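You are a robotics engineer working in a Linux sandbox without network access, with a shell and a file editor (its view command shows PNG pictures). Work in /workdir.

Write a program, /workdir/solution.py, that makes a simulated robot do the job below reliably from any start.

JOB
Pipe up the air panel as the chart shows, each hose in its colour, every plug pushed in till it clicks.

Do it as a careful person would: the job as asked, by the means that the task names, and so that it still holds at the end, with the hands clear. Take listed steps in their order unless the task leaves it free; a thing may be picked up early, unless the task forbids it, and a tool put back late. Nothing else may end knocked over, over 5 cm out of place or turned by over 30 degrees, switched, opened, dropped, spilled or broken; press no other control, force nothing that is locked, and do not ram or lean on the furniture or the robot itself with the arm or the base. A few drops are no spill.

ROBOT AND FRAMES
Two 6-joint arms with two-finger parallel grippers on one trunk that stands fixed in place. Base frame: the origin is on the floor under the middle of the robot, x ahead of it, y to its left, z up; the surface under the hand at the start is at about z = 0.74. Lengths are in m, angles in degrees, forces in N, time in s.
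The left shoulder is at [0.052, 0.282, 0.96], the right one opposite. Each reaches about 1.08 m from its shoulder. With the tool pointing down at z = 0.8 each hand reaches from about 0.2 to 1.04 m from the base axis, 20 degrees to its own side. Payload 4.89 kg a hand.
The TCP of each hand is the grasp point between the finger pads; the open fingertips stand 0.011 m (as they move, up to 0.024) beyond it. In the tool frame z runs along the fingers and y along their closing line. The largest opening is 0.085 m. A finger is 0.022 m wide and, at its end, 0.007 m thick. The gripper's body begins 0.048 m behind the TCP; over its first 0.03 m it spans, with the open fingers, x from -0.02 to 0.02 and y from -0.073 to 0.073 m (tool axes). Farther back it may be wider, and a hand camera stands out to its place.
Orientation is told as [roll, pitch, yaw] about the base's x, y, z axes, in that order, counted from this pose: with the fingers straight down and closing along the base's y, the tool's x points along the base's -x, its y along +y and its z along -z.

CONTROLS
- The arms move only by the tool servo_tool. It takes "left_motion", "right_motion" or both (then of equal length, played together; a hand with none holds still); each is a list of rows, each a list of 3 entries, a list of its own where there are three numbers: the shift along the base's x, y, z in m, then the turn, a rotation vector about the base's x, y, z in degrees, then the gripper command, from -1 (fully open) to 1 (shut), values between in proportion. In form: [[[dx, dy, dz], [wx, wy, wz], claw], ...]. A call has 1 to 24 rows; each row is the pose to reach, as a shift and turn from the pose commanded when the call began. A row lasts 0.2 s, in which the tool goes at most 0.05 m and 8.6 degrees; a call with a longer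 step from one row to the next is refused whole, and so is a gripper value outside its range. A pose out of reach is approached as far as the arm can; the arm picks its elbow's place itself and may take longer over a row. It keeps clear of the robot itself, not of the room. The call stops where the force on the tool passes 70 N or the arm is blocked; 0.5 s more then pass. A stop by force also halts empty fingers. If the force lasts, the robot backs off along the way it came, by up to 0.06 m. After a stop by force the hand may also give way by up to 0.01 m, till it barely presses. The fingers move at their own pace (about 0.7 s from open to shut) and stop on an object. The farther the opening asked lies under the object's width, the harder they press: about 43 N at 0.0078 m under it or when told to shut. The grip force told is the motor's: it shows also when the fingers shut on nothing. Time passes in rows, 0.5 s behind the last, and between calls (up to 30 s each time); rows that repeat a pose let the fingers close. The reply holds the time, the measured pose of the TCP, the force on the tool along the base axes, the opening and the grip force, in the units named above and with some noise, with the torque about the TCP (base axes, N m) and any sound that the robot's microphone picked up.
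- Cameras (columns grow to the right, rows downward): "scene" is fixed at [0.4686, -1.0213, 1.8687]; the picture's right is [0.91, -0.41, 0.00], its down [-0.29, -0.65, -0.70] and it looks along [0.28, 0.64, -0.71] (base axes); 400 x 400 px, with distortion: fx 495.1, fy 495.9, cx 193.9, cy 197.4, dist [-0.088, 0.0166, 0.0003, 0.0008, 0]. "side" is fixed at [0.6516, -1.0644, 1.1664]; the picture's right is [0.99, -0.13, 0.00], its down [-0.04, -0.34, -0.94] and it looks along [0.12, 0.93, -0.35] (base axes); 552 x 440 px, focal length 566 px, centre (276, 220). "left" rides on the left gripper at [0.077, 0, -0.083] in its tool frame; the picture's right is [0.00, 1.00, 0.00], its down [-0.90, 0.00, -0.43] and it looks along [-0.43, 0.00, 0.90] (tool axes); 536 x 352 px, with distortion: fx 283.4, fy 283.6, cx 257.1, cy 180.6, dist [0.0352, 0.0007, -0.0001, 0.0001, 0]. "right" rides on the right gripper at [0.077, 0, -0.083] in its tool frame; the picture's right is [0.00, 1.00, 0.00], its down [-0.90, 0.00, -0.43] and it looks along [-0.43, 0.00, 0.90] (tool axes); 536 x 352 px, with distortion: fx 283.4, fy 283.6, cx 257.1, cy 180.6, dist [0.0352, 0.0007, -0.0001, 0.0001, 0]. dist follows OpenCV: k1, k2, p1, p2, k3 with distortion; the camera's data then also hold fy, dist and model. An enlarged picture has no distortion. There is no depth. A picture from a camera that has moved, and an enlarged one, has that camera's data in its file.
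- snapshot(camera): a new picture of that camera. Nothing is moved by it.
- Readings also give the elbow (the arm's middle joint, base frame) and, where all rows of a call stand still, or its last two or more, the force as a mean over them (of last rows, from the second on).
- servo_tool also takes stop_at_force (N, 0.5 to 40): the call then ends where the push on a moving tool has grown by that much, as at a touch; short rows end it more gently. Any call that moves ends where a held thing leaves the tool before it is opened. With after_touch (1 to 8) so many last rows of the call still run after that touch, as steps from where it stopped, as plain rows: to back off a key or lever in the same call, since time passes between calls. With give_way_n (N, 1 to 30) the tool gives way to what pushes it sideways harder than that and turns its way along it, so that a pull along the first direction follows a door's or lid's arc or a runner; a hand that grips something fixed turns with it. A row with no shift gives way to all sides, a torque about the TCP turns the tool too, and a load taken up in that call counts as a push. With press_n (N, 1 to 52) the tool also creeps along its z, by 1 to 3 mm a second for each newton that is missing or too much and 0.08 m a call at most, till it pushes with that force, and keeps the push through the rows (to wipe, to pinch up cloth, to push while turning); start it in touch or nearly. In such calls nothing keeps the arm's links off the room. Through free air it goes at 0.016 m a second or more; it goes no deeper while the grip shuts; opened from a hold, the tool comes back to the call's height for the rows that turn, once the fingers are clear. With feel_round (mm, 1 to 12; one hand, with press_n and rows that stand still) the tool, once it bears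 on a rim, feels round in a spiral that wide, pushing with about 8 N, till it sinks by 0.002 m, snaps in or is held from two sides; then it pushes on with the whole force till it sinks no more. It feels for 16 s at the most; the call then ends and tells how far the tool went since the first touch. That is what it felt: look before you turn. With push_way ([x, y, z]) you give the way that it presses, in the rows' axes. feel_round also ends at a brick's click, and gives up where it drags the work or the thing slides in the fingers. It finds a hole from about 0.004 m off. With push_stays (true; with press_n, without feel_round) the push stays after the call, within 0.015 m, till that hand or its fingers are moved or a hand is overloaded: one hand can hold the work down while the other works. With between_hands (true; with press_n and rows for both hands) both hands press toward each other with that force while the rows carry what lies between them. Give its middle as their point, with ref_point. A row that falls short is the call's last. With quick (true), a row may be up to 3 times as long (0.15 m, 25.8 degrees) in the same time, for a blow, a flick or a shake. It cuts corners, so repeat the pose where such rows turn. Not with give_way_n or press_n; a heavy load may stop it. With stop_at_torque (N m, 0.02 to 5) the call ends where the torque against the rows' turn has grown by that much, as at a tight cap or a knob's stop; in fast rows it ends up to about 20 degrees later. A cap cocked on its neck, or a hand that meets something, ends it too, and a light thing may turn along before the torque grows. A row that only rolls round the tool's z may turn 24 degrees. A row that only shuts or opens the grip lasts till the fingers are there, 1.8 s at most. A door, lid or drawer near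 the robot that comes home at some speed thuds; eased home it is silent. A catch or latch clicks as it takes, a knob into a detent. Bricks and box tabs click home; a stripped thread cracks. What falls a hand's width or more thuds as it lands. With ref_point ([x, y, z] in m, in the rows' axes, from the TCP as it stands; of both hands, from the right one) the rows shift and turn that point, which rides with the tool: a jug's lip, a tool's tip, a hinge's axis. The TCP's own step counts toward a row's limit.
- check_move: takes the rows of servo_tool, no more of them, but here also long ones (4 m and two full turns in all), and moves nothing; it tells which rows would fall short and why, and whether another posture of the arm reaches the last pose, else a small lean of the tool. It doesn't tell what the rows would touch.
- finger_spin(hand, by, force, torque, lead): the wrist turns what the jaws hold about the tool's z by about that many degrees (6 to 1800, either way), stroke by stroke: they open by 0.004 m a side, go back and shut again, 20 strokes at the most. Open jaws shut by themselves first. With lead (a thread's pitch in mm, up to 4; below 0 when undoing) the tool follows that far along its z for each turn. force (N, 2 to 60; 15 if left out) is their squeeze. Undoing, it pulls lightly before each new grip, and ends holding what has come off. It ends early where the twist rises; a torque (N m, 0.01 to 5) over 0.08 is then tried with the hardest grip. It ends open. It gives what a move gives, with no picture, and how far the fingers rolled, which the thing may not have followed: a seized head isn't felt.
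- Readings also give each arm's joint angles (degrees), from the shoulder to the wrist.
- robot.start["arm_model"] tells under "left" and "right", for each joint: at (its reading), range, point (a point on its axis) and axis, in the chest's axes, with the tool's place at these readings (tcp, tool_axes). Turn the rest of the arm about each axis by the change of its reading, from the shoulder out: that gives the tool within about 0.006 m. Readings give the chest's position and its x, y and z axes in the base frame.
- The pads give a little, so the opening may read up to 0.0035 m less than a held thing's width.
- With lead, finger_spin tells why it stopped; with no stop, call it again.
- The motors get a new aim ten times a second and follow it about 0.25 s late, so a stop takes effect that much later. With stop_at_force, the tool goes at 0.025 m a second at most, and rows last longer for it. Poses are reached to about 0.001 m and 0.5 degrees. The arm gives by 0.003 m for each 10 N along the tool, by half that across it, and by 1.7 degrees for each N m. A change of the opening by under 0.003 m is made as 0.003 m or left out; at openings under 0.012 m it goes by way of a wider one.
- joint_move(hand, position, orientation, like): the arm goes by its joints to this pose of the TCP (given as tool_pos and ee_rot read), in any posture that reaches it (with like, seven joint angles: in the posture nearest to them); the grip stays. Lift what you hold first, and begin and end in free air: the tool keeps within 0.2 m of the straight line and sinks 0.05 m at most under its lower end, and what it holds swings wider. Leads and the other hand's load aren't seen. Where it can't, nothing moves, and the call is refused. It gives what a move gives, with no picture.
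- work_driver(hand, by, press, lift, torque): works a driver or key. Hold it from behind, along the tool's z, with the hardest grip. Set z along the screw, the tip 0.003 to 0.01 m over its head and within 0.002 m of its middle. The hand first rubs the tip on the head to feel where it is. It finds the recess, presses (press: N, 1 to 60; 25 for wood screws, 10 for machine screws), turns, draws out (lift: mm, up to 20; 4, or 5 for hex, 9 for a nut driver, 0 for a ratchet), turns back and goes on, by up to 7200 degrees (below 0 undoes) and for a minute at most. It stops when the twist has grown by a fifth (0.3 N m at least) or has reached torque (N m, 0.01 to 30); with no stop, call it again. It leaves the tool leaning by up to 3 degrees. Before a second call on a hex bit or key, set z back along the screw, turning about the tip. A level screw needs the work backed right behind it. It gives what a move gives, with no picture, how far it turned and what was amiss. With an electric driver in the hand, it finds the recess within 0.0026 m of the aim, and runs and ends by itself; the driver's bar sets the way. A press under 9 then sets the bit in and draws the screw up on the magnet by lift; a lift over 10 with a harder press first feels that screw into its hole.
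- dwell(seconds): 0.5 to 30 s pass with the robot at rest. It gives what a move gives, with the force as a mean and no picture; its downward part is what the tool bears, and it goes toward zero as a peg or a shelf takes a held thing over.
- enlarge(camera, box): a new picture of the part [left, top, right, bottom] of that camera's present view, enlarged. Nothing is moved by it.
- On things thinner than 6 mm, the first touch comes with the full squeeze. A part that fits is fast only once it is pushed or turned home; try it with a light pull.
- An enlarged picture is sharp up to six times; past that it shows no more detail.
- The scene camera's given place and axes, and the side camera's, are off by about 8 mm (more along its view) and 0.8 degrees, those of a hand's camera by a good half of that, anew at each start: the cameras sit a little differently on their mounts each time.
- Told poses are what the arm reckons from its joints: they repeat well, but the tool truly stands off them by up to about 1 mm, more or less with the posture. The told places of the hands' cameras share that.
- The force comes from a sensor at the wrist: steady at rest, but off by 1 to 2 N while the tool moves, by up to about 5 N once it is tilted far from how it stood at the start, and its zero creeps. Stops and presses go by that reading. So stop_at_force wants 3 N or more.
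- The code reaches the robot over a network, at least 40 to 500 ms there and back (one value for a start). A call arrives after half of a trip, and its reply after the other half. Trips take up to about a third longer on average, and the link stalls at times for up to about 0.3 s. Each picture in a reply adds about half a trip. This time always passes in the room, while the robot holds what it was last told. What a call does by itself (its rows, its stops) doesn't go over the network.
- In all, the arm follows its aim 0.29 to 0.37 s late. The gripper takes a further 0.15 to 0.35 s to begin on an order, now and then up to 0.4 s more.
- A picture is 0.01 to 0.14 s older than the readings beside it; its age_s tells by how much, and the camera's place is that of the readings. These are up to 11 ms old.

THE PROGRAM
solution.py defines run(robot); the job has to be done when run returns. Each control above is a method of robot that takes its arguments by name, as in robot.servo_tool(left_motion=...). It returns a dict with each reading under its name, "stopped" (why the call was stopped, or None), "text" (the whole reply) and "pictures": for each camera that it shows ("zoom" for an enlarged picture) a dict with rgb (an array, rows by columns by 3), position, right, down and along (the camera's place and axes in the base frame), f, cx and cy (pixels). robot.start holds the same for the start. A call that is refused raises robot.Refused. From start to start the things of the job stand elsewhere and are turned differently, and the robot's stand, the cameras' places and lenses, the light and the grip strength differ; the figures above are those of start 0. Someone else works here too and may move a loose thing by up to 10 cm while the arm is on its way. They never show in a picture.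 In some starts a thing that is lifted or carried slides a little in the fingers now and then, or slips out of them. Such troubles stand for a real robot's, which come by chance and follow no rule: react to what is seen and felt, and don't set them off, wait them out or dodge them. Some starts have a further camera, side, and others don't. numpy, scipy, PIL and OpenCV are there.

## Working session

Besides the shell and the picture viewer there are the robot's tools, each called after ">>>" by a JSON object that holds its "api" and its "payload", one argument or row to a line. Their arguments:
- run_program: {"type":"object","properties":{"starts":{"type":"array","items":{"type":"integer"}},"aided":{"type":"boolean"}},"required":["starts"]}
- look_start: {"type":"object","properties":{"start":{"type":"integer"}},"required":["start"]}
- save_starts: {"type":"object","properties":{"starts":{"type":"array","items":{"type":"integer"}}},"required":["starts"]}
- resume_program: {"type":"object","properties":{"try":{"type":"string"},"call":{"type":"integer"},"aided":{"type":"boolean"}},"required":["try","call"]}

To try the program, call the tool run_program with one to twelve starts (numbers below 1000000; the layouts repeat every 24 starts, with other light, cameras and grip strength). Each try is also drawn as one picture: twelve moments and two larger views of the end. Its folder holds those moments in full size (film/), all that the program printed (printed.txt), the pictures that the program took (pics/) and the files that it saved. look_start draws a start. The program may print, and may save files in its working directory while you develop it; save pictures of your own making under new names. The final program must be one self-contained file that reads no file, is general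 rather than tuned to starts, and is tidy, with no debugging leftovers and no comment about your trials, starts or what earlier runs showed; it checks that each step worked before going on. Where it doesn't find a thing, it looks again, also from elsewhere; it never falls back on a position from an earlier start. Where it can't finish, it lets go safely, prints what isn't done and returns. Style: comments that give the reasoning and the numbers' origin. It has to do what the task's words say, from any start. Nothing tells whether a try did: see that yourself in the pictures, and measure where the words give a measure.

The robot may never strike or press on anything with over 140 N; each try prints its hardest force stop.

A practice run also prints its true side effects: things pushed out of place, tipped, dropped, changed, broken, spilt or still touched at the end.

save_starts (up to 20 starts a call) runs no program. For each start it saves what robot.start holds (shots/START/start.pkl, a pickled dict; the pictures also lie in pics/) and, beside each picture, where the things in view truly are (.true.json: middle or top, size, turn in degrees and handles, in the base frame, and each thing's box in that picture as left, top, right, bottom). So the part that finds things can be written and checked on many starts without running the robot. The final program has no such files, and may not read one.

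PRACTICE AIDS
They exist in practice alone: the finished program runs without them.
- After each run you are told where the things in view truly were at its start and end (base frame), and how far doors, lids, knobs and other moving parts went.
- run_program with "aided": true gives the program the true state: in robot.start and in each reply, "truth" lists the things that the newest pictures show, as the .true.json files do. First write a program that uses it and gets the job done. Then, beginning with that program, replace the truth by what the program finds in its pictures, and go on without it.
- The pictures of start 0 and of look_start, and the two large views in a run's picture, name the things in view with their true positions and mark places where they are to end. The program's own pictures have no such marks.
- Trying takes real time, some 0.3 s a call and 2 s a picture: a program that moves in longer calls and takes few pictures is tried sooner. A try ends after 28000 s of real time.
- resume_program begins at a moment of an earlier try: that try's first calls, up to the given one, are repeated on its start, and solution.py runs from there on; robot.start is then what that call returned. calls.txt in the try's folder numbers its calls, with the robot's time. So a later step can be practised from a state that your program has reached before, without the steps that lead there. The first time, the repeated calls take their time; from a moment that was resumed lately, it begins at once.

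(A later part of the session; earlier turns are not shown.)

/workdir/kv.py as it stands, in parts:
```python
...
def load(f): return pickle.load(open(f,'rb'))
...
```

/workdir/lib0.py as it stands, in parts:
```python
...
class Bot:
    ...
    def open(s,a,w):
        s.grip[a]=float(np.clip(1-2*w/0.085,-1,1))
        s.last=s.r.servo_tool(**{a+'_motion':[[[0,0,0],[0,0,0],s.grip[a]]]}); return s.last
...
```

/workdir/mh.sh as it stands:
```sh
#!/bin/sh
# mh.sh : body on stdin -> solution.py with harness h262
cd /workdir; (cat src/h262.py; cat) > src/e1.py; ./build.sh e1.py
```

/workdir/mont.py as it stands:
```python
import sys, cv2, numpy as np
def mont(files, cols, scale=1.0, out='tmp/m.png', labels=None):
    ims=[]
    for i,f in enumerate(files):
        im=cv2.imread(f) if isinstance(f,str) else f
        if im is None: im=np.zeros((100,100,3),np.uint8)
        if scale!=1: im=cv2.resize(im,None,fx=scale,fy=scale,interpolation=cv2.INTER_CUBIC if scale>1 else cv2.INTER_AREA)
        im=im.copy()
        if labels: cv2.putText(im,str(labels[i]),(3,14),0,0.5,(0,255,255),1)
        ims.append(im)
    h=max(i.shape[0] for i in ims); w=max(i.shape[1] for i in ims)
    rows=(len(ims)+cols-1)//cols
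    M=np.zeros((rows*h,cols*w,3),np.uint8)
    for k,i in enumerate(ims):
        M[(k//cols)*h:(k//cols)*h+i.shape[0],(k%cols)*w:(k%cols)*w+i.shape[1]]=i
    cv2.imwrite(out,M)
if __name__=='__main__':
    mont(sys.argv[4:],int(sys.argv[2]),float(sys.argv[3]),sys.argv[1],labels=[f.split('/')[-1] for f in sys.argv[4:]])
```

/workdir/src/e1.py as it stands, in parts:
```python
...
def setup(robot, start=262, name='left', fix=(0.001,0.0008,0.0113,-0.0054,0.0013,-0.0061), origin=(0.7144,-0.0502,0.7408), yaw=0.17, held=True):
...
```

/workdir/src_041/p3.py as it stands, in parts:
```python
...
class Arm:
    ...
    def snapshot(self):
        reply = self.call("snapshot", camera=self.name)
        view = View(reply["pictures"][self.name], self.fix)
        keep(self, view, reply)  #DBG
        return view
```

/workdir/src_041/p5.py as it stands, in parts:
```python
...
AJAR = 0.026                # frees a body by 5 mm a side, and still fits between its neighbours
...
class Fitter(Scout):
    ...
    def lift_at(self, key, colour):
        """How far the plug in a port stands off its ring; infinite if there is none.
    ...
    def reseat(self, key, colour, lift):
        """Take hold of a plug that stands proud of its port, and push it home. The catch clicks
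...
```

View /workdir/tmp/m.png

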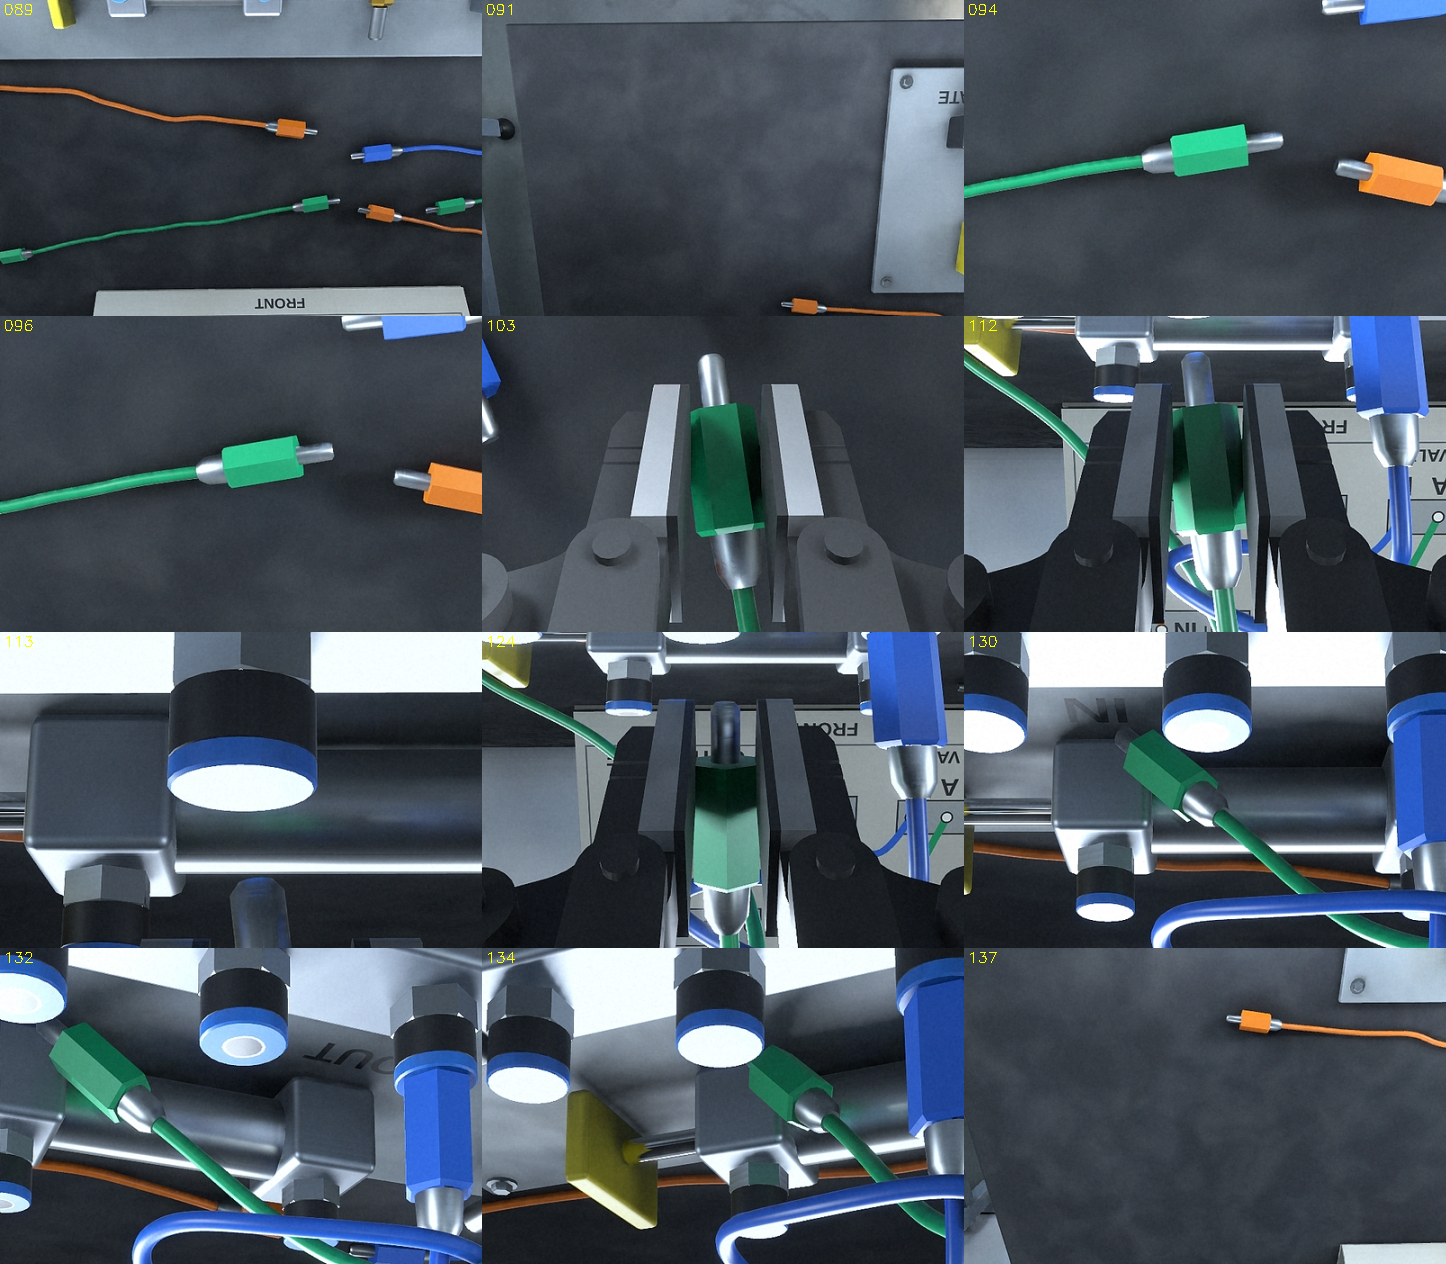

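```bash
cd /workdir && cat > solution.py <<'E'
def run(robot):
    print(robot.start['text'][:700], robot.start['stopped'])
    r=robot.enlarge(camera='scene',box=[150,110,310,270])
    print([(t['name'],t['centre'],t.get('yaw'),t.get('tilt'),t.get('corners')) for t in r.get('truth',[]) if 'green' in t['name'] and t['centre'][1]<0])
    r=robot.snapshot(camera='right')
    try: robot.enlarge(camera='side',box=[150,60,400,260])
    except Exception as e: print(e)
E
```

```text
(no output)
```

>>> {"api": "resume_program", "payload": {
  "try": "041_start487",
  "call": 98,
  "aided": true
}}

```text
start 487: the program ran to its end; ended at 240 s after 3 calls; force stops 0; side effects: tube green gate a is still touched; picture: runs/044_start487/film.png
truly, at the start (base frame, m): blue air hose middle [0.975, 0.181, 0.743]; blue plug middle [0.952, 0.018, 0.746], turned -168.0 degrees; blue plug middle [1.042, 0.334, 0.746], turned 156.0 degrees; green air hose middle [0.969, 0.264, 0.744]; green plug middle [1.007, 0.101, 0.746], turned -150.0 degrees; green plug middle [0.933, 0.427, 0.746], turned -167.0 degrees; orange air hose middle [1.048, 0.197, 0.743]; orange plug middle [1.013, 0.033, 0.746], turned 165.0 degrees; orange plug middle [1.083, 0.361, 0.746], turned 165.0 degrees; blue air hose middle [0.92, -0.302, 0.743]; blue plug middle [0.927, -0.134, 0.746], turned -174.0 degrees; blue plug middle [0.912, -0.47, 0.746], turned -174.0 degrees; green air hose middle [1.033, -0.187, 0.743]; green plug middle [1.002, -0.022, 0.746], turned -157.0 degrees; green plug middle [1.064, -0.352, 0.746], turned -159.0 degrees; orange air hose middle [0.906, -0.218, 0.743]
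truly, at the end (base frame, m): blue air hose middle [0.975, 0.181, 0.743]; blue plug middle [0.952, 0.018, 0.746], turned -168.0 degrees; blue plug middle [1.042, 0.334, 0.746], turned 156.0 degrees; green air hose middle [0.969, 0.264, 0.744]; green plug middle [1.007, 0.101, 0.746], turned -150.0 degrees; green plug middle [0.933, 0.427, 0.746], turned -167.0 degrees; orange air hose middle [1.048, 0.197, 0.743]; orange plug middle [1.013, 0.033, 0.746], turned 165.0 degrees; orange plug middle [1.083, 0.361, 0.746], turned 165.0 degrees; blue air hose middle [0.735, -0.098, 0.854]; blue plug middle [0.715, -0.023, 0.8], turned 32.0 degrees; blue plug middle [0.715, -0.107, 0.8], turned -179.0 degrees; green air hose middle [0.796, -0.203, 0.808]; green plug middle [0.718, -0.145, 0.826], turned 31.0 degrees; green plug middle [0.824, -0.344, 0.747], turned -10.0 degrees; orange air hose middle [0.904, -0.217, 0.743]
2.49 times; it has an f, cx and cy of its own None
[('green air hose', [0.796, -0.203, 0.808], None, None, [[0.771, -0.14, 0.851], [0.726, -0.145, 0.851], [0.826, -0.319, 0.751], [0.826, -0.319, 0.751]]), ('green plug', [0.718, -0.145, 0.826], 31.0, 17, None), ('green plug', [0.824, -0.344, 0.747], -10.0, 81, None)]
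```

>>> {"api": "resume_program", "payload": {
  "try": "041_start487",
  "call": 99,
  "aided": true
}}

```text
start 487: the program ran to its end; ended at 246 s after 3 calls; force stops 0; side effects: tube green gate a is still touched; picture: runs/045_start487/film.png
truly, at the start (base frame, m): blue air hose middle [0.975, 0.181, 0.743]; blue plug middle [0.952, 0.018, 0.746], turned -168.0 degrees; blue plug middle [1.042, 0.334, 0.746], turned 156.0 degrees; green air hose middle [0.969, 0.264, 0.744]; green plug middle [1.007, 0.101, 0.746], turned -150.0 degrees; green plug middle [0.933, 0.427, 0.746], turned -167.0 degrees; orange air hose middle [1.048, 0.197, 0.743]; orange plug middle [1.013, 0.033, 0.746], turned 165.0 degrees; orange plug middle [1.083, 0.361, 0.746], turned 165.0 degrees; blue air hose middle [0.92, -0.302, 0.743]; blue plug middle [0.927, -0.134, 0.746], turned -174.0 degrees; blue plug middle [0.912, -0.47, 0.746], turned -174.0 degrees; green air hose middle [1.033, -0.187, 0.743]; green plug middle [1.002, -0.022, 0.746], turned -157.0 degrees; green plug middle [1.064, -0.352, 0.746], turned -159.0 degrees; orange air hose middle [0.906, -0.218, 0.743]
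truly, at the end (base frame, m): blue air hose middle [0.975, 0.181, 0.743]; blue plug middle [0.952, 0.018, 0.746], turned -168.0 degrees; blue plug middle [1.042, 0.334, 0.746], turned 156.0 degrees; green air hose middle [0.969, 0.264, 0.744]; green plug middle [1.007, 0.101, 0.746], turned -150.0 degrees; green plug middle [0.933, 0.427, 0.746], turned -167.0 degrees; orange air hose middle [1.048, 0.197, 0.743]; orange plug middle [1.013, 0.033, 0.746], turned 165.0 degrees; orange plug middle [1.083, 0.361, 0.746], turned 165.0 degrees; blue air hose middle [0.735, -0.098, 0.854]; blue plug middle [0.715, -0.023, 0.8], turned 32.0 degrees; blue plug middle [0.715, -0.107, 0.8], turned -179.0 degrees; green air hose middle [0.748, -0.114, 0.989]; green plug middle [0.706, -0.145, 1.09], turned 52.0 degrees; green plug middle [0.735, -0.088, 0.825], turned 20.0 degrees; orange air hose middle [0.904, -0.217, 0.743]
time: 243.9
left_tool_pos: [0.4506, 0.5501, 1.1005]
left_ee_rot: [0.0, 0.0, 0.0]
left_force: [0.0, 1.0, -0.5]
left_ft_torque: [-0.13, 0.0, -0.01]
left_width: 0.0853
left_finger_force: 0.1
left_joint angles: [-37.4, -13.9, 0.0, 108.3, 94.4, 90.0, -37.4]
left_elbow: [-0.017, 0.3531, 1.3729]
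right_tool_pos: [0.6956, -0.1451, 1.1101]
right_ee_rot: [0.0, 0.0, 0.3]
right_force: [0.9, 0.3, -0.4]
right_ft_torque: [-0.04, 0.12, -0.02]
right_width: 0.0129
right_finger_force: 24.8
right_joint angles: [12.2, 26.2, 0.0, 62.3, 88.4, 90.0, 12.0]
right_elbow: [0.2422, -0.3731, 1.3409]
right joints allow a turn about the tool's z of: [160.0, -180.0]
chest position: [0.0002, 0.0001, 0.9601]
chest axes: [[1.0, None
[('green air hose', [0.772, -0.155, 0.99], None, None, [[0.76, -0.136, 1.077], [0.73, -0.145, 1.101], [0.794, -0.187, 0.855], [0.794, -0.187, 0.855]]), ('green plug', [0.706, -0.145, 1.09], 52.0, 64, None), ('green plug', [0.796, -0.195, 0.83], 9.0, 18, None)]
```

```bash
cd /workdir; tail -40 tmp/t39.log; ls runs/044_start487/pics runs/045_start487/pics; python3 - <<'E'
from mont import mont
import glob
fs=[f for r in('044','045') for f in sorted(glob.glob(f'runs/{r}_start487/pics/*.png')) if '000_' not in f]
mont(fs,3,0.9,labels=[f[5:8]+f[-14:] for f in fs])
E
```

```text
025_start240 24
025_start242 47
025_start243 70
025_start250 94
025_start251 121
025_start252 145
025_start253 169
025_start255 193
025_start256 217
025_start257 241
025_start259 265
025_start263 288
026_start241 311
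026_start244 335
026_start245 362
026_start246 386
026_start247 408
026_start248 432
026_start249 456
026_start254 479
026_start258 501
026_start260 523
runs/044_start487/pics:
125_zoom.json
125_zoom.png
126_zoom.json
126_zoom.png
127_right.json
127_right.png
128_zoom.json
128_zoom.png

runs/045_start487/pics:
128_zoom.json
128_zoom.png
129_right.json
129_right.png
130_zoom.json
130_zoom.png
```

View /workdir/tmp/m.png

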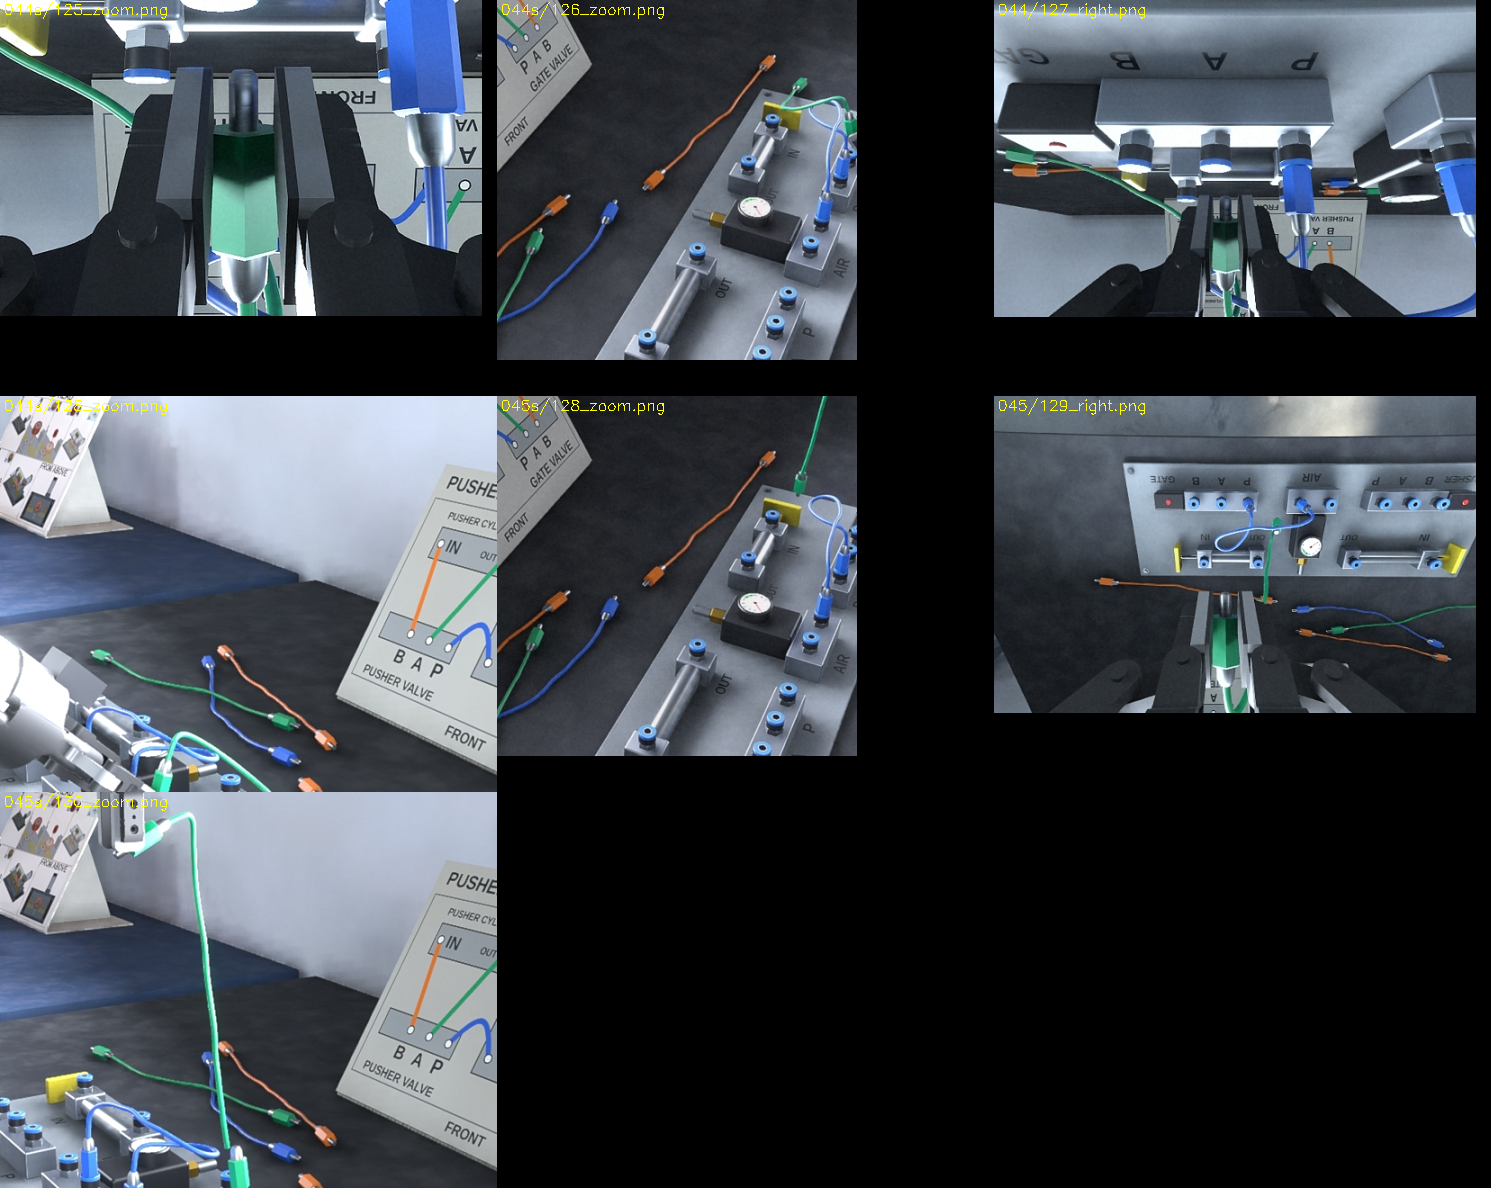

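```bash
cd /workdir && python3 - <<'E'
from mont import mont
d='runs/041_start487/pics/'
fs=['139','141','143','146','148','150','155','157','159']
mont([d+f+'_zoom.png' for f in fs],3,0.95,labels=fs)
E
```

```text
(no output)
```

View /workdir/tmp/m.png

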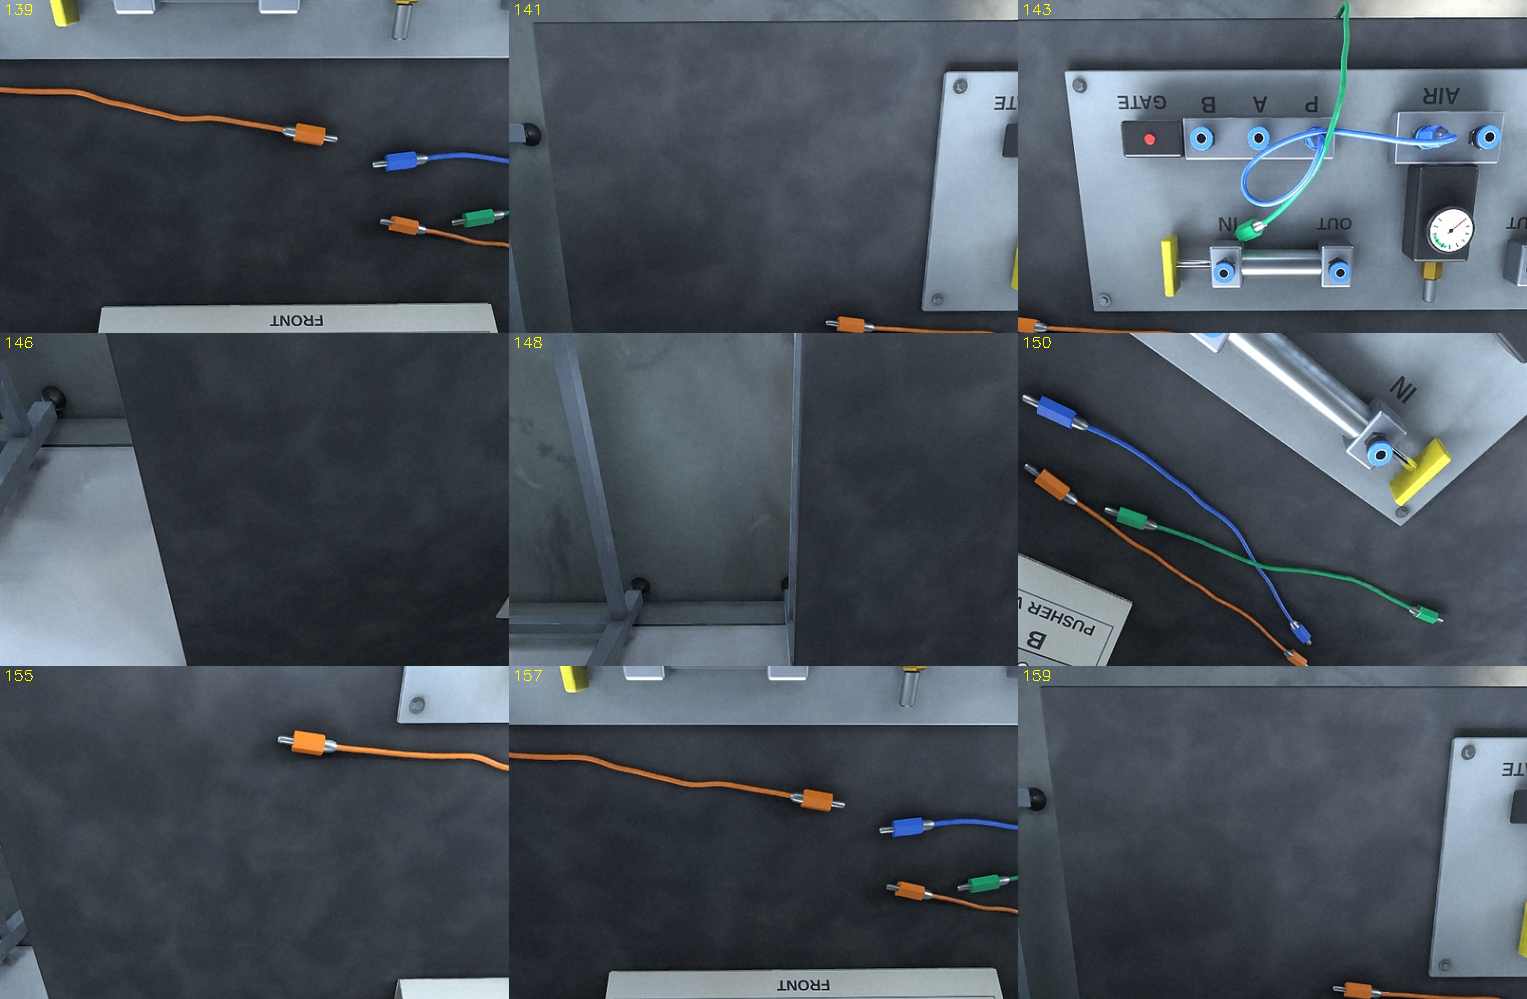

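```bash
cd /workdir && tail -60 tmp/t39.log | grep -v "^0.._start[0-9]* [0-9]*$"; tail -1 tmp/t39.log; cat > t40.py <<'E'
import glob,pickle,numpy as np,os,re
out=[]
for d in sorted(glob.glob('runs/*/')):
    if not os.path.exists(d+'dump.pkl') or int(d[5:8])<15: continue
    D=[]
    with open(d+'dump.pkl','rb') as f:
        while True:
            try: D.append(pickle.load(f))
            except EOFError: break
    for x in D:
        if x['kind']=='measure' and x['share']>0.35 and os.path.exists(d+f"k{x['n']:03d}.pkl"):
            k=pickle.load(open(d+f"k{x['n']:03d}.pkl",'rb'))
            sk=np.degrees(np.arcsin(x['plug'][2][:,0]@k['pose'][1][:,1]))
            out.append((d[5:-1],x['n'],k['tag'],round(sk,1),k['width'],round(x['share'],2)))
S=np.array([o[3] for o in out]);print(len(S),np.histogram(np.abs(S),np.arange(0,8,.5))[0])
for o in out:
    if abs(o[3])>2: print(o)
E
python3 t40.py
```

```text
026_start261 550
606 [268 175  81  34  10  12   6   2   9   4   2   0   1   1   0]
('019_start15', 92, 'held', np.float64(-2.9), 0.0152, np.float64(0.79))
('019_start15', 94, "port (1, 'B')", np.float64(-2.7), 0.0152, np.float64(0.86))
('019_start16', 66, 'held', np.float64(-2.4), 0.0151, np.float64(0.59))
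('019_start16', 83, 'held', np.float64(3.1), 0.0151, np.float64(0.9))
('019_start16', 85, "port (1, 'A')", np.float64(2.7), 0.0147, np.float64(0.9))
('019_start17', 61, 'held', np.float64(2.9), 0.0151, np.float64(0.59))
('019_start17', 92, 'held', np.float64(-3.1), 0.0151, np.float64(0.76))
('019_start18', 28, 'held', np.float64(9.9), 0.0152, np.float64(0.72))
('019_start18', 78, 'held', np.float64(2.5), 0.0152, np.float64(0.72))
('019_start18', 79, "port (1, 'AIR')", np.float64(2.9), 0.0152, np.float64(0.93))
('019_start20', 31, 'held', np.float64(-2.8), 0.0151, np.float64(0.76))
('019_start20', 258, 'held', np.float64(-3.4), 0.0145, np.float64(0.45))
('019_start21', 77, 'held', np.float64(-3.0), 0.0152, np.float64(0.76))
('019_start23', 64, "port (1, 'P')", np.float64(2.4), 0.0151, np.float64(0.76))
('019_start24', 91, 'held', np.float64(-3.7), 0.0153, np.float64(0.76))
('019_start27', 41, 'held', np.float64(4.8), 0.014, np.float64(0.74))
('019_start27', 43, "port (-1, 'B')", np.float64(4.4), 0.0135, np.float64(0.91))
('019_start27', 95, 'held', np.float64(-6.8), 0.0155, np.float64(0.72))
('019_start27', 97, "port (1, 'B')", np.float64(-2.2), 0.0135, np.float64(0.87))
('021_start21', 18, 'held', np.float64(4.0), 0.0152, np.float64(0.69))
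('021_start21', 19, "port (1, 'IN')", np.float64(3.1), 0.0152, np.float64(0.9))
('024_start25', 78, "port (1, 'A')", np.float64(-2.4), 0.0151, np.float64(0.9))
('024_start29', 11, 'held', np.float64(-4.2), 0.0152, np.float64(0.62))
('024_start29', 13, "port (-1, 'P')", np.float64(-2.7), 0.0152, np.float64(0.86))
('024_start29', 79, "port (1, 'A')", np.float64(2.2), 0.0152, np.float64(0.79))
('024_start29', 92, 'held', np.float64(-4.9), 0.0155, np.float64(0.79))
('024_start29', 94, "port (1, 'B')", np.float64(-3.5), 0.0152, np.float64(0.9))
('024_start30', 95, 'held', np.float64(-4.2), 0.0152, np.float64(0.66))
('024_start30', 97, "port (1, 'A')", np.float64(-2.4), 0.0132, np.float64(0.91))
('024_start31', 104, 'held', np.float64(4.0), 0.0152, np.float64(0.72))
('024_start31', 106, "port (1, 'B')", np.float64(4.0), 0.0152, np.float64(0.97))
('024_start32', 99, 'held', np.float64(-5.0), 0.0154, np.float64(0.69))
('024_start33', 12, 'held', np.float64(3.0), 0.0149, np.float64(0.66))
('024_start33', 14, "port (-1, 'P')", np.float64(2.6), 0.0143, np.float64(0.83))
('024_start33', 68, 'held', np.float64(-4.2), 0.0152, np.float64(0.76))
('024_start38', 27, 'held', np.float64(4.8), 0.0152, np.float64(0.72))
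('024_start38', 29, "port (-1, 'A')", np.float64(4.0), 0.0148, np.float64(0.86))
('024_start38', 100, 'held', np.float64(-5.4), 0.0156, np.float64(0.72))
('024_start42', 12, 'held', np.float64(2.3), 0.0151, np.float64(0.79))
('024_start42', 64, 'held', np.float64(-2.6), 0.0151, np.float64(0.69))
('024_start44', 44, 'held', np.float64(-2.5), 0.0151, np.float64(0.69))
('024_start46', 26, 'held', np.float64(2.5), 0.0151, np.float64(0.72))
('024_start46', 42, 'held', np.float64(6.4), 0.0151, np.float64(0.69))
('024_start46', 44, "port (-1, 'B')", np.float64(4.9), 0.0151, np.float64(0.83))
('024_start46', 46, "port (-1, 'B')", np.float64(4.2), 0.0151, np.float64(0.86))
```

```bash
cd /workdir && ls runs | tr '\n' ' ' | cut -c1-1800; echo; grep -c "felt" runs/024*/log.txt | tr '\n' ' '; echo; grep -c "\] probe" runs/024*/log.txt | tr '\n' ' '; echo; cat runs/024*/log.txt | grep -B5 -A5 "\] felt" | sed -E 's/ q=\[[^]]*\]//; s/p=\[[^]]*\]//; s/\{.press_n.*\}/FEEL/; s/the push on.*//' | grep -v "pic k\|hold\|measure" | cut -c1-130 | head -150
```

```text
003_start0 004_start0 005_start0 006_start0 007_start0 008_start0 009_start0 010_start1 010_start10 010_start14 010_start17 010_start2 010_start21 010_start5 010_start6 011_start0 011_start2 012_start0 012_start1 012_start2 012_start3 012_start4 012_start5 013_start1 013_start10 013_start11 013_start12 013_start13 013_start14 013_start4 013_start5 013_start6 013_start7 013_start8 013_start9 014_start1 015_start1 016_start1 017_start1 018_start8 019_start15 019_start16 019_start17 019_start18 019_start19 019_start20 019_start21 019_start22 019_start23 019_start24 019_start26 019_start27 020_start21 021_start21 022_start0 023_start0 024_start25 024_start28 024_start29 024_start30 024_start31 024_start32 024_start33 024_start38 024_start42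 024_start44 024_start45 024_start46 025_start240 025_start242 025_start243 025_start250 025_start251 025_start252 025_start253 025_start255 025_start256 025_start257 025_start259 025_start263 026_start241 026_start244 026_start245 026_start246 026_start247 026_start248 026_start249 026_start254 026_start258 026_start260 026_start261 026_start262 028_start262 029_start262 030_start262 031_start262 032_start262 033_start262 034_start262 035_start262 037_start250 038_start245 039_start262 040_start247 041_start481 041_start482 041_start485 041_start486 041_start487 041_start490 041_start496 041_start497 041_start498 041_start501 041_start502 041_start503 043_start490 044_start487 045_start487 

runs/024_start25/log.txt:8 runs/024_start28/log.txt:1 runs/024_start29/log.txt:0 runs/024_start30/log.txt:5 runs/024_start31/log.txt:6 runs/024_start32/log.txt:3 runs/024_start33/log.txt:6 runs/024_start38/log.txt:4 runs/024_start42/log.txt:7 runs/024_start44/log.txt:1 runs/024_start45/log.txt:5 runs/024_start46/log.txt:5 
runs/024_start25/log.txt:12 runs/024_start28/log.txt:12 runs/024_start29/log.txt:12 runs/024_start30/log.txt:13 runs/024_start31/log.txt:12 runs/024_start32/log.txt:12 runs/024_start33/log.txt:13 runs/024_start38/log.txt:12 runs/024_start42/log.txt:12 runs/024_start44/log.txt:12 runs/024_start45/log.txt:12 runs/024_start46/log.txt:13 
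[104.1] ring [ 2.0849  0.2163 -1.2442] 0.65
[107.6]    r n=1   F=[2.5, -2.4, 1.2] w=0.0148  
[109.1]    r n=1 {'stop_at_force': 7}  F=[2.4, -2.1, 1.1] w=0.0148  stopped in row 1 (right hand): the force on the tool changed b
[109.1] probe 0.0006670148230779605 [ 0.289  0.332 -0.667] [ 3.  -1.2  1.1]
[114.7] felt 0.0069846685593303315 [ 0.6142 -0.2732 -6.9847]
[116.0]    r n=1 {'stop_at_force': 22}  F=[-0.5, -4.1, 14.4] w=0.0148 snap 
[116.0] push 22 -0.012797100649987243 snap 0.0148 44.4
[117.8]    r n=1   F=[2.5, -2.4, 1.9] w=0.0264  
[119.2]    r n=3   F=[2.5, -3.1, 1.2] w=0.0264  
--
[165.8] ring [ 0.3515 -0.15   -0.5248] 0.69
[169.6]    r n=1   F=[3.2, -2.5, 0.4] w=0.0148  
[171.0]    r n=1 {'stop_at_force': 7}  F=[1.6, -3.3, 0.5] w=0.0148  stopped in row 1 (right hand): the force on the tool changed b
[171.0] probe 0.0006252981335207464 [-0.4289  0.1314 -0.6253] [ 1.6 -3.3  0.5]
[188.6]    r n=2 FEEL  F=[1.4, -2.9, 8.4] w=0.0148  
[188.6] felt 0.007140525275323495 [ 0.4062  0.5644 -7.1405]
[189.9]    r n=1 {'stop_at_force': 22}  F=[2.7, -3.4, 20.7] w=0.0148 snap 
[189.9] push 22 -0.011972956107373318 snap 0.0148 45.0
[191.8]    r n=1   F=[2.5, -2.3, 1.1] w=0.0264  
[193.2]    r n=3   F=[3.0, -2.5, 0.7] w=0.0264  
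--
[223.3] ring [-0.2449 -0.1536 -0.1347] 0.88
[226.9]    r n=1   F=[1.6, 0.4, -1.6] w=0.0148  
[228.5]    r n=1 {'stop_at_force': 7}  F=[1.3, 0.0, -1.6] w=0.0148  stopped in row 1 (right hand): the force on the tool changed b
[228.5] probe 0.00037256678224462103 [-1.1547 -0.6197 -0.3726] [-0.  -1.3 -1.6]
[243.8] felt 0.007662894298255396 [-0.1782  1.0193 -7.6629]
[245.1]    r n=1 {'stop_at_force': 22}  F=[-0.7, 0.4, 10.5] w=0.0148 snap 
[245.1] push 22 -0.012202413654544504 snap 0.0148 45.4
[246.9]    r n=1   F=[1.2, 0.7, -1.2] w=0.0264  
[248.3]    r n=3   F=[1.0, 0.6, -1.1] w=0.0264  
--
[289.9] ring [ 1.6747 -0.0464 -1.0704] 0.69
[293.6]    r n=1   F=[1.9, -2.6, 1.0] w=0.0148  
[295.0]    r n=1 {'stop_at_force': 7}  F=[2.6, -2.4, 0.5] w=0.0148  stopped in row 1 (right hand): the force on the tool changed b
[295.0] probe 8.26685309955888e-05 [-0.127   0.835  -0.0827] [ 2.6 -2.4  0.5]
[312.6]    r n=2 FEEL  F=[3.1, -3.6, 8.4] w=0.0148  
[312.6] felt 0.007078014981339087 [-1.8197 -0.0188 -7.078 ]
[313.8]    r n=1   F=[4.2, -6.8, 10.5] w=0.0148  
[315.1]    r n=1 {'stop_at_force': 22}  F=[2.8, -7.8, 23.8] w=0.0148 snap 
[315.1] push 22 -0.012178633611446506 snap 0.0148 44.6
[316.9]    r n=1   F=[3.0, -2.1, 1.6] w=0.0264  
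[318.3]    r n=3   F=[3.0, -2.3, 0.4] w=0.0264  
--
[423.1] ring [ 1.0352 -0.2448 -0.8633] 0.73
[426.8]    l n=1   F=[1.0, 1.9, -1.8] w=0.0151  
[428.2]    l n=1 {'stop_at_force': 7}  F=[1.7, 1.6, -1.7] w=0.0151  stopped in row 1 (left hand): the force on the tool changed by
[428.2] probe 0.0007929452658129721 [ 0.0024 -0.4104 -0.7929] [ 1.7  1.6 -1.7]
[444.1] felt 0.007585941359826487 [ 0.1128  0.9456 -7.5859]
[445.4]    l n=1 {'stop_at_force': 22}  F=[-0.6, 2.0, 10.3] w=0.0148 snap 
[445.4] push 22 -0.01262925804609389 snap 0.0148 44.1
[447.2]    l n=1   F=[1.4, 1.5, -1.1] w=0.0264  
[448.6]    l n=3   F=[1.6, 2.2, -2.0] w=0.0264  
--
[485.0] ring [ 1.673  -0.2893 -1.0624] 0.73
[488.7]    l n=1   F=[1.7, 1.3, -1.7] w=0.0151  
[490.2]    l n=1 {'stop_at_force': 7}  F=[1.6, 1.9, -1.3] w=0.0151  stopped in row 1 (left hand): the force on the tool changed by
[490.2] probe -0.0005775929974433103 [0.3312 0.34   0.5776] [ 1.6  1.9 -1.3]
[494.5] felt 0.005914487392968071 [-1.5178  0.5642 -5.9145]
[495.6]    l n=1   F=[-1.6, 1.6, -0.8] w=0.0148  
[496.9]    l n=1 {'stop_at_force': 22}  F=[-2.5, 3.7, 11.6] w=0.0148 snap 
[496.9] push 22 -0.011834393508851689 snap 0.0148 44.8
[498.7]    l n=1   F=[1.6, 1.7, -1.0] w=0.0264  
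[500.1]    l n=3   F=[1.0, 1.6, -1.4] w=0.0264  
--
[542.9] ring [ 1.1207 -0.1528 -0.8178] 0.69
[546.6]    l n=1   F=[0.9, 1.6, -0.9] w=0.0151  
[548.1]    l n=1 {'stop_at_force': 7}  F=[0.9, 1.5, -1.4] w=0.0151  stopped in row 1 (left hand): the force on the tool changed by
[548.1] probe 0.0010382098643276771 [ 0.1061  0.0271 -1.0382] [ 0.9  1.5 -1.4]
[566.0]    l n=2 FEEL  F=[1.3, -0.3, 6.0] w=0.0148  
[566.0] felt 0.007655569150369246 [ 0.6403 -0.1745 -7.6556]
[567.2]    l n=1 {'stop_at_force': 22}  F=[3.0, 2.1, 18.6] w=0.0148 snap 
[567.2] push 22 -0.01283380645554439 snap 0.0148 44.9
[569.1]    l n=1   F=[1.6, 2.0, -0.3] w=0.0264  
[570.5]    l n=3   F=[1.7, 1.1, -1.6] w=0.0264  
--
[697.5] ring [ 1.3581 -0.093  -0.9497] 0.62
[701.3]    l n=1   F=[1.5, 1.8, -1.0] w=0.0148  
[702.8]    l n=1 {'stop_at_force': 7}  F=[1.4, 1.2, -0.7] w=0.0148  stopped in row 1 (left hand): the force on the tool changed by
[702.8] probe 0.0007252869283256302 [ 0.1005 -0.6421 -0.7253] [ 1.4  1.2 -0.7]
[720.4]    l n=2 FEEL  F=[0.3, 3.0, 6.4] w=0.0148  
[720.4] felt 0.007832881255661728 [-0.0395 -0.0165 -7.8329]
[721.7]    l n=1 {'stop_at_force': 22}  F=[0.1, 3.5, 17.5] w=0.0148 snap 
[721.7] push 22 -0.012625158424942336 snap 0.0148 45.0
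[723.5]    l n=1   F=[1.2, 1.6, -1.3] w=0.0264  
[724.9]    l n=3   F=[1.5, 2.1, -1.4] w=0.0264  
--
[196.1] ring [-1.2738  0.096   0.0126] 0.81
[199.8]    r n=1   F=[0.6, 0.1, 1.6] w=0.0148  
[201.3]    r n=1 {'stop_at_force': 7}  F=[0.0, -0.5, 1.2] w=0.0153  stopped in row 1 (right hand): the force on the tool changed b
[201.3] probe 0.0012654210154287027 [-0.1282  0.3062 -1.2654] [-0.5  0.   1.2]
[209.9] felt 0.007529520048245142 [-0.0957  1.4399 -7.5295]
[210.9]    r n=1   F=[-2.4, 0.9, 1.4] w=0.0153  
[212.1]    r n=1 {'stop_at_force': 22}  F=[-2.3, 0.8, 14.4] w=0.0148 snap 
[212.1] push 22 -0.012626428413585251 snap 0.0148 34.4
[214.1]    r n=1   F=[0.2, -0.5, 1.8] w=0.0256  
[215.5]    r n=3   F=[0.6, 0.0, 0.4] w=0.0256  
--
[230.7] ring [-0.0766 -0.1197 -0.4429] 0.92
[234.3]    r n=1   F=[-1.8, -1.0, -0.6] w=0.0147  
[235.8]    r n=1 {'stop_at_force': 7}  F=[-2.6, -0.7, -0.1] w=0.0147  stopped in row 1 (right hand): the force on the tool changed
[235.8] probe 0.0016228541353383585 [-0.1533  0.0576 -1.6229] [-0.7  2.6 -0.1]
[253.5]    r n=2 FEEL  F=[-1.5, -1.7, 7.2] w=0.0132  
[253.5] felt 0.009046773871630442 [-0.427   0.1487 -9.0468]
[254.7]    r n=1 {'stop_at_force': 22}  F=[0.1, -5.3, 16.3] w=0.0132 snap 
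[254.7] push 22 -0.013708646296156042 snap 0.0132 45.0
[256.5]    r n=1   F=[-1.3, -1.1, 0.3] w=0.0255  
[258.0]    r n=3   F=[-1.6, -0.4, -0.8] w=0.0255  
--
[300.6] ring [ 1.3241 -0.0723 -0.7037] 0.65
[304.2]    r n=1   F=[-1.0, -1.6, 1.6] w=0.0147  
[305.7]    r n=1 {'stop_at_force': 7}  F=[-1.2, -1.8, 1.5] w=0.0147  stopped in row 1 (right hand): the force on the tool changed 
[305.7] probe 0.0006836552269090523 [ 0.525   0.5695 -0.6837] [-1.2 -1.8  1.5]
[323.3]    r n=2 FEEL  F=[-2.7, -2.0, 9.5] w=0.0147  
[323.3] felt 0.007769278910411792 [ 1.4022 -0.3958 -7.7693]
[324.4]    r n=1   F=[3.7, -3.0, 9.7] w=0.0147  
[325.6]    r n=1 {'stop_at_force': 22}  F=[1.4, -3.9, 21.6] w=0.0147 snap 
[325.6] push 22 -0.012836141521384965 snap 0.0147 45.0
[327.5]    r n=1   F=[-1.1, -1.6, 2.7] w=0.0264  
[328.9]    r n=3   F=[-0.5, -1.3, 1.1] w=0.0264  
--
[385.2] ring [ 0.5256 -0.5995 -0.9631] 0.65
[389.0]    r n=1   F=[-2.5, -1.2, -0.3] w=0.0152  
[390.5]    r n=1 {'stop_at_force': 7}  F=[-1.9, -0.8, 0.2] w=0.0147  stopped in row 1 (right hand): the force on the tool changed 
[390.5] probe -2.6342139870405568e-05 [ 0.8348 -0.4624  0.0263] [-0.8  1.9  0.2]
[395.8] felt 0.005725936945366161 [ 1.795  -1.1581 -5.7259]
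[396.9]    r n=1   F=[-0.5, 1.8, 0.2] w=0.0147  
[398.4]    r n=1 {'stop_at_force': 22}  F=[-2.5, -0.9, 1.3] w=0.0147  stopped in row 1 (right hand): the force on the tool changed
[398.4] push 22 -0.009140530738372461  0.0147 45.1
[399.5]    r n=1 {'stop_at_force': 34}  F=[-3.1, 1.0, 13.5] w=0.0147  
[399.5] push 34 -0.009033775912331628  0.0147 44.5
--
[478.4] ring [ 0.8063 -0.0315 -0.5089] 0.81
[481.9]    l n=1   F=[-2.1, -1.0, 2.6] w=0.0147  
[483.5]    l n=1 {'stop_at_force': 7}  F=[-2.5, -0.6, 2.9] w=0.0147  stopped in row 1 (left hand): the force on the tool changed b
[483.5] probe 0.0006094217066637819 [ 0.6787 -0.071  -0.6094] [-2.5 -0.6  2.9]
[501.1]    l n=2 FEEL  F=[-3.0, 0.2, 10.3] w=0.0147  
[501.1] felt 0.007925491694136477 [ 0.3247 -0.1758 -7.9255]
[502.4]    l n=1 {'stop_at_force': 22}  F=[-4.7, 4.4, 20.6] w=0.0147 snap 
[502.4] push 22 -0.012860770051744748 snap 0.0147 44.6
[504.2]    l n=1   F=[-2.7, -0.9, 3.4] w=0.0264  
[505.6]    l n=3   F=[-3.0, -0.9, 2.9] w=0.0264  
--
[669.5] ring [ 0.3392  0.0829 -0.3539] 0.73
[672.6]    l n=1   F=[-2.2, -0.7, 2.5] w=0.0128  
[674.1]    l n=1 {'stop_at_force': 7}  F=[-3.0, -1.0, 2.8] w=0.0128  stopped in row 1 (left hand): the force on the tool changed b
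[674.1] probe 0.0014780859987348904 [-0.05    0.0331 -1.4781] [-3.  -1.   2.8]
[691.8]    l n=2 FEEL  F=[-2.4, -0.9, 10.4] w=0.0128  
[691.8] felt 0.007532530772243251 [ 0.1701  0.2503 -7.5325]
[693.0]    l n=1 {'stop_at_force': 22}  F=[-2.2, 2.6, 22.4] w=0.0128 snap 
[693.0] push 22 -0.012130946133425531 snap 0.0128 45.0
```

```bash
cd /workdir && ./mh.sh <<'E'
def tr(robot):
    t=robot.enlarge(camera='right',box=[200,120,330,206])['truth']
    print([(x['centre'],x['tilt']) for x in t if x['name']=='green plug' and x['centre'][1]<0])
def run(robot):
    f = setup(robot, 490, 'right', (0.00799, -0.00431, -0.00228, 0.00041, 0.00062, 0.00461) , origin= (0.66625, 0.00034, 0.73886) , yaw= -0.346, held=False)
    f.room.filled.update({(-1,'P'):'blue',(-1,'AIR'):'blue',(-1,'A'):'green',(-1,'OUT'):'green'})
    f.arm.opening=AJAR
    tr(robot)
    f.reseat((-1,'OUT'),'green',0.002)
    tr(robot)
    print(f.lift_at((-1,'OUT'),'green'))
    print(open('log.txt').read())
E
```

```text
(no output)
```

>>> {"api": "resume_program", "payload": {
  "try": "041_start490",
  "call": 116,
  "aided": true
}}

```text
start 490: the program ran to its end; ended at 246 s after 10 calls; force stops 0; side effects: none; picture: runs/046_start490/film.png
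truly, at the start (base frame, m): blue air hose middle [0.872, 0.184, 0.743]; blue plug middle [0.881, 0.016, 0.746], turned -169.0 degrees; blue plug middle [0.863, 0.351, 0.746], turned -168.0 degrees; green air hose middle [0.888, 0.252, 0.743]; green plug middle [0.893, 0.084, 0.746], turned -171.0 degrees; green plug middle [0.883, 0.42, 0.746], turned -172.0 degrees; orange air hose middle [0.969, 0.174, 0.743]; orange plug middle [0.94, 0.008, 0.746], turned 180.0 degrees; orange plug middle [0.999, 0.339, 0.746], turned 179.0 degrees; blue air hose middle [0.896, -0.207, 0.743]; blue plug middle [0.892, -0.039, 0.746], turned -170.0 degrees; blue plug middle [0.901, -0.375, 0.746], turned -169.0 degrees; green air hose middle [0.922, -0.274, 0.743]; green plug middle [0.919, -0.106, 0.746], turned -167.0 degrees; green plug middle [0.925, -0.442, 0.746], turned -169.0 degrees; orange air hose middle [0.834, -0.23, 0.743]
truly, at the end (base frame, m): blue air hose middle [0.872, 0.184, 0.743]; blue plug middle [0.881, 0.016, 0.746], turned -169.0 degrees; blue plug middle [0.863, 0.351, 0.746], turned -168.0 degrees; green air hose middle [0.888, 0.252, 0.743]; green plug middle [0.893, 0.084, 0.746], turned -171.0 degrees; green plug middle [0.883, 0.42, 0.746], turned -172.0 degrees; orange air hose middle [0.969, 0.174, 0.743]; orange plug middle [0.94, 0.008, 0.746], turned 180.0 degrees; orange plug middle [0.999, 0.339, 0.746], turned 179.0 degrees; blue air hose middle [0.684, -0.096, 0.857]; blue plug middle [0.665, -0.107, 0.8], turned -1.0 degrees; blue plug middle [0.665, -0.023, 0.8], turned -133.0 degrees; green air hose middle [0.732, -0.105, 0.87]; green plug middle [0.77, -0.085, 0.8], turned 168.0 degrees; green plug middle [0.665, -0.15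, 0.8], turned 180.0 degrees; orange air hose middle [0.834, -0.23, 0.743]
[([0.77, -0.085, 0.802], 2), ([0.665, -0.15, 0.8], 0)]
[([0.77, -0.085, 0.8], 0), ([0.665, -0.15, 0.8], 0)]
0.0003108221140403088
[0.0] approach (-1, 'OUT') [0.0203 0.0203 0.0203 0.0203 0.0058 0.0203]
[235.0]    r n=1  p=[0.7704, -0.147, 0.8823] q=[-3, 41, 83, 122, 45, -94] F=[0.8, -0.7, -0.7] w=0.0263  
[238.7]    r n=2 {'stop_at_force': 6} p=[0.7704, -0.1045, 0.8194] q=[1, 48, 83, 131, 45, -89] F=[1.4, -1.1, -0.3] w=0.0263  
[240.1]    r n=1  p=[0.7706, -0.1042, 0.8204] q=[1, 48, 83, 131, 45, -89] F=[0.8, -1.3, 0.2] w=0.0148  
[241.1]    r n=1 {'stop_at_force': 22} p=[0.7704, -0.1049, 0.8185] q=[1, 48, 83, 131, 44, -89] F=[-3.2, -1.8, 13.8] w=0.0144  
[241.1] push 22 -0.011387191548591975  0.0144 26.7
[242.1]    r n=1 {'stop_at_force': 34} p=[0.7703, -0.1047, 0.8144] q=[1, 49, 83, 132, 44, -89] F=[-5.8, -4.5, 20.4] w=0.0144  
[242.1] push 34 -0.015420517057157808  0.0144 26.9
[243.9]    r n=1  p=[0.7704, -0.1048, 0.8135] q=[1, 49, 83, 132, 44, -89] F=[0.4, -1.3, 0.5] w=0.0259  
[245.2]    r n=3  p=[0.7702, -0.1466, 0.8684] q=[-2, 42, 83, 123, 45, -94] F=[1.3, -0.8, -0.2] w=0.0259  
[245.2]    pic k001 seat (-1, 'OUT')
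[245.2] lift (-1, 'OUT') None 0.3
```

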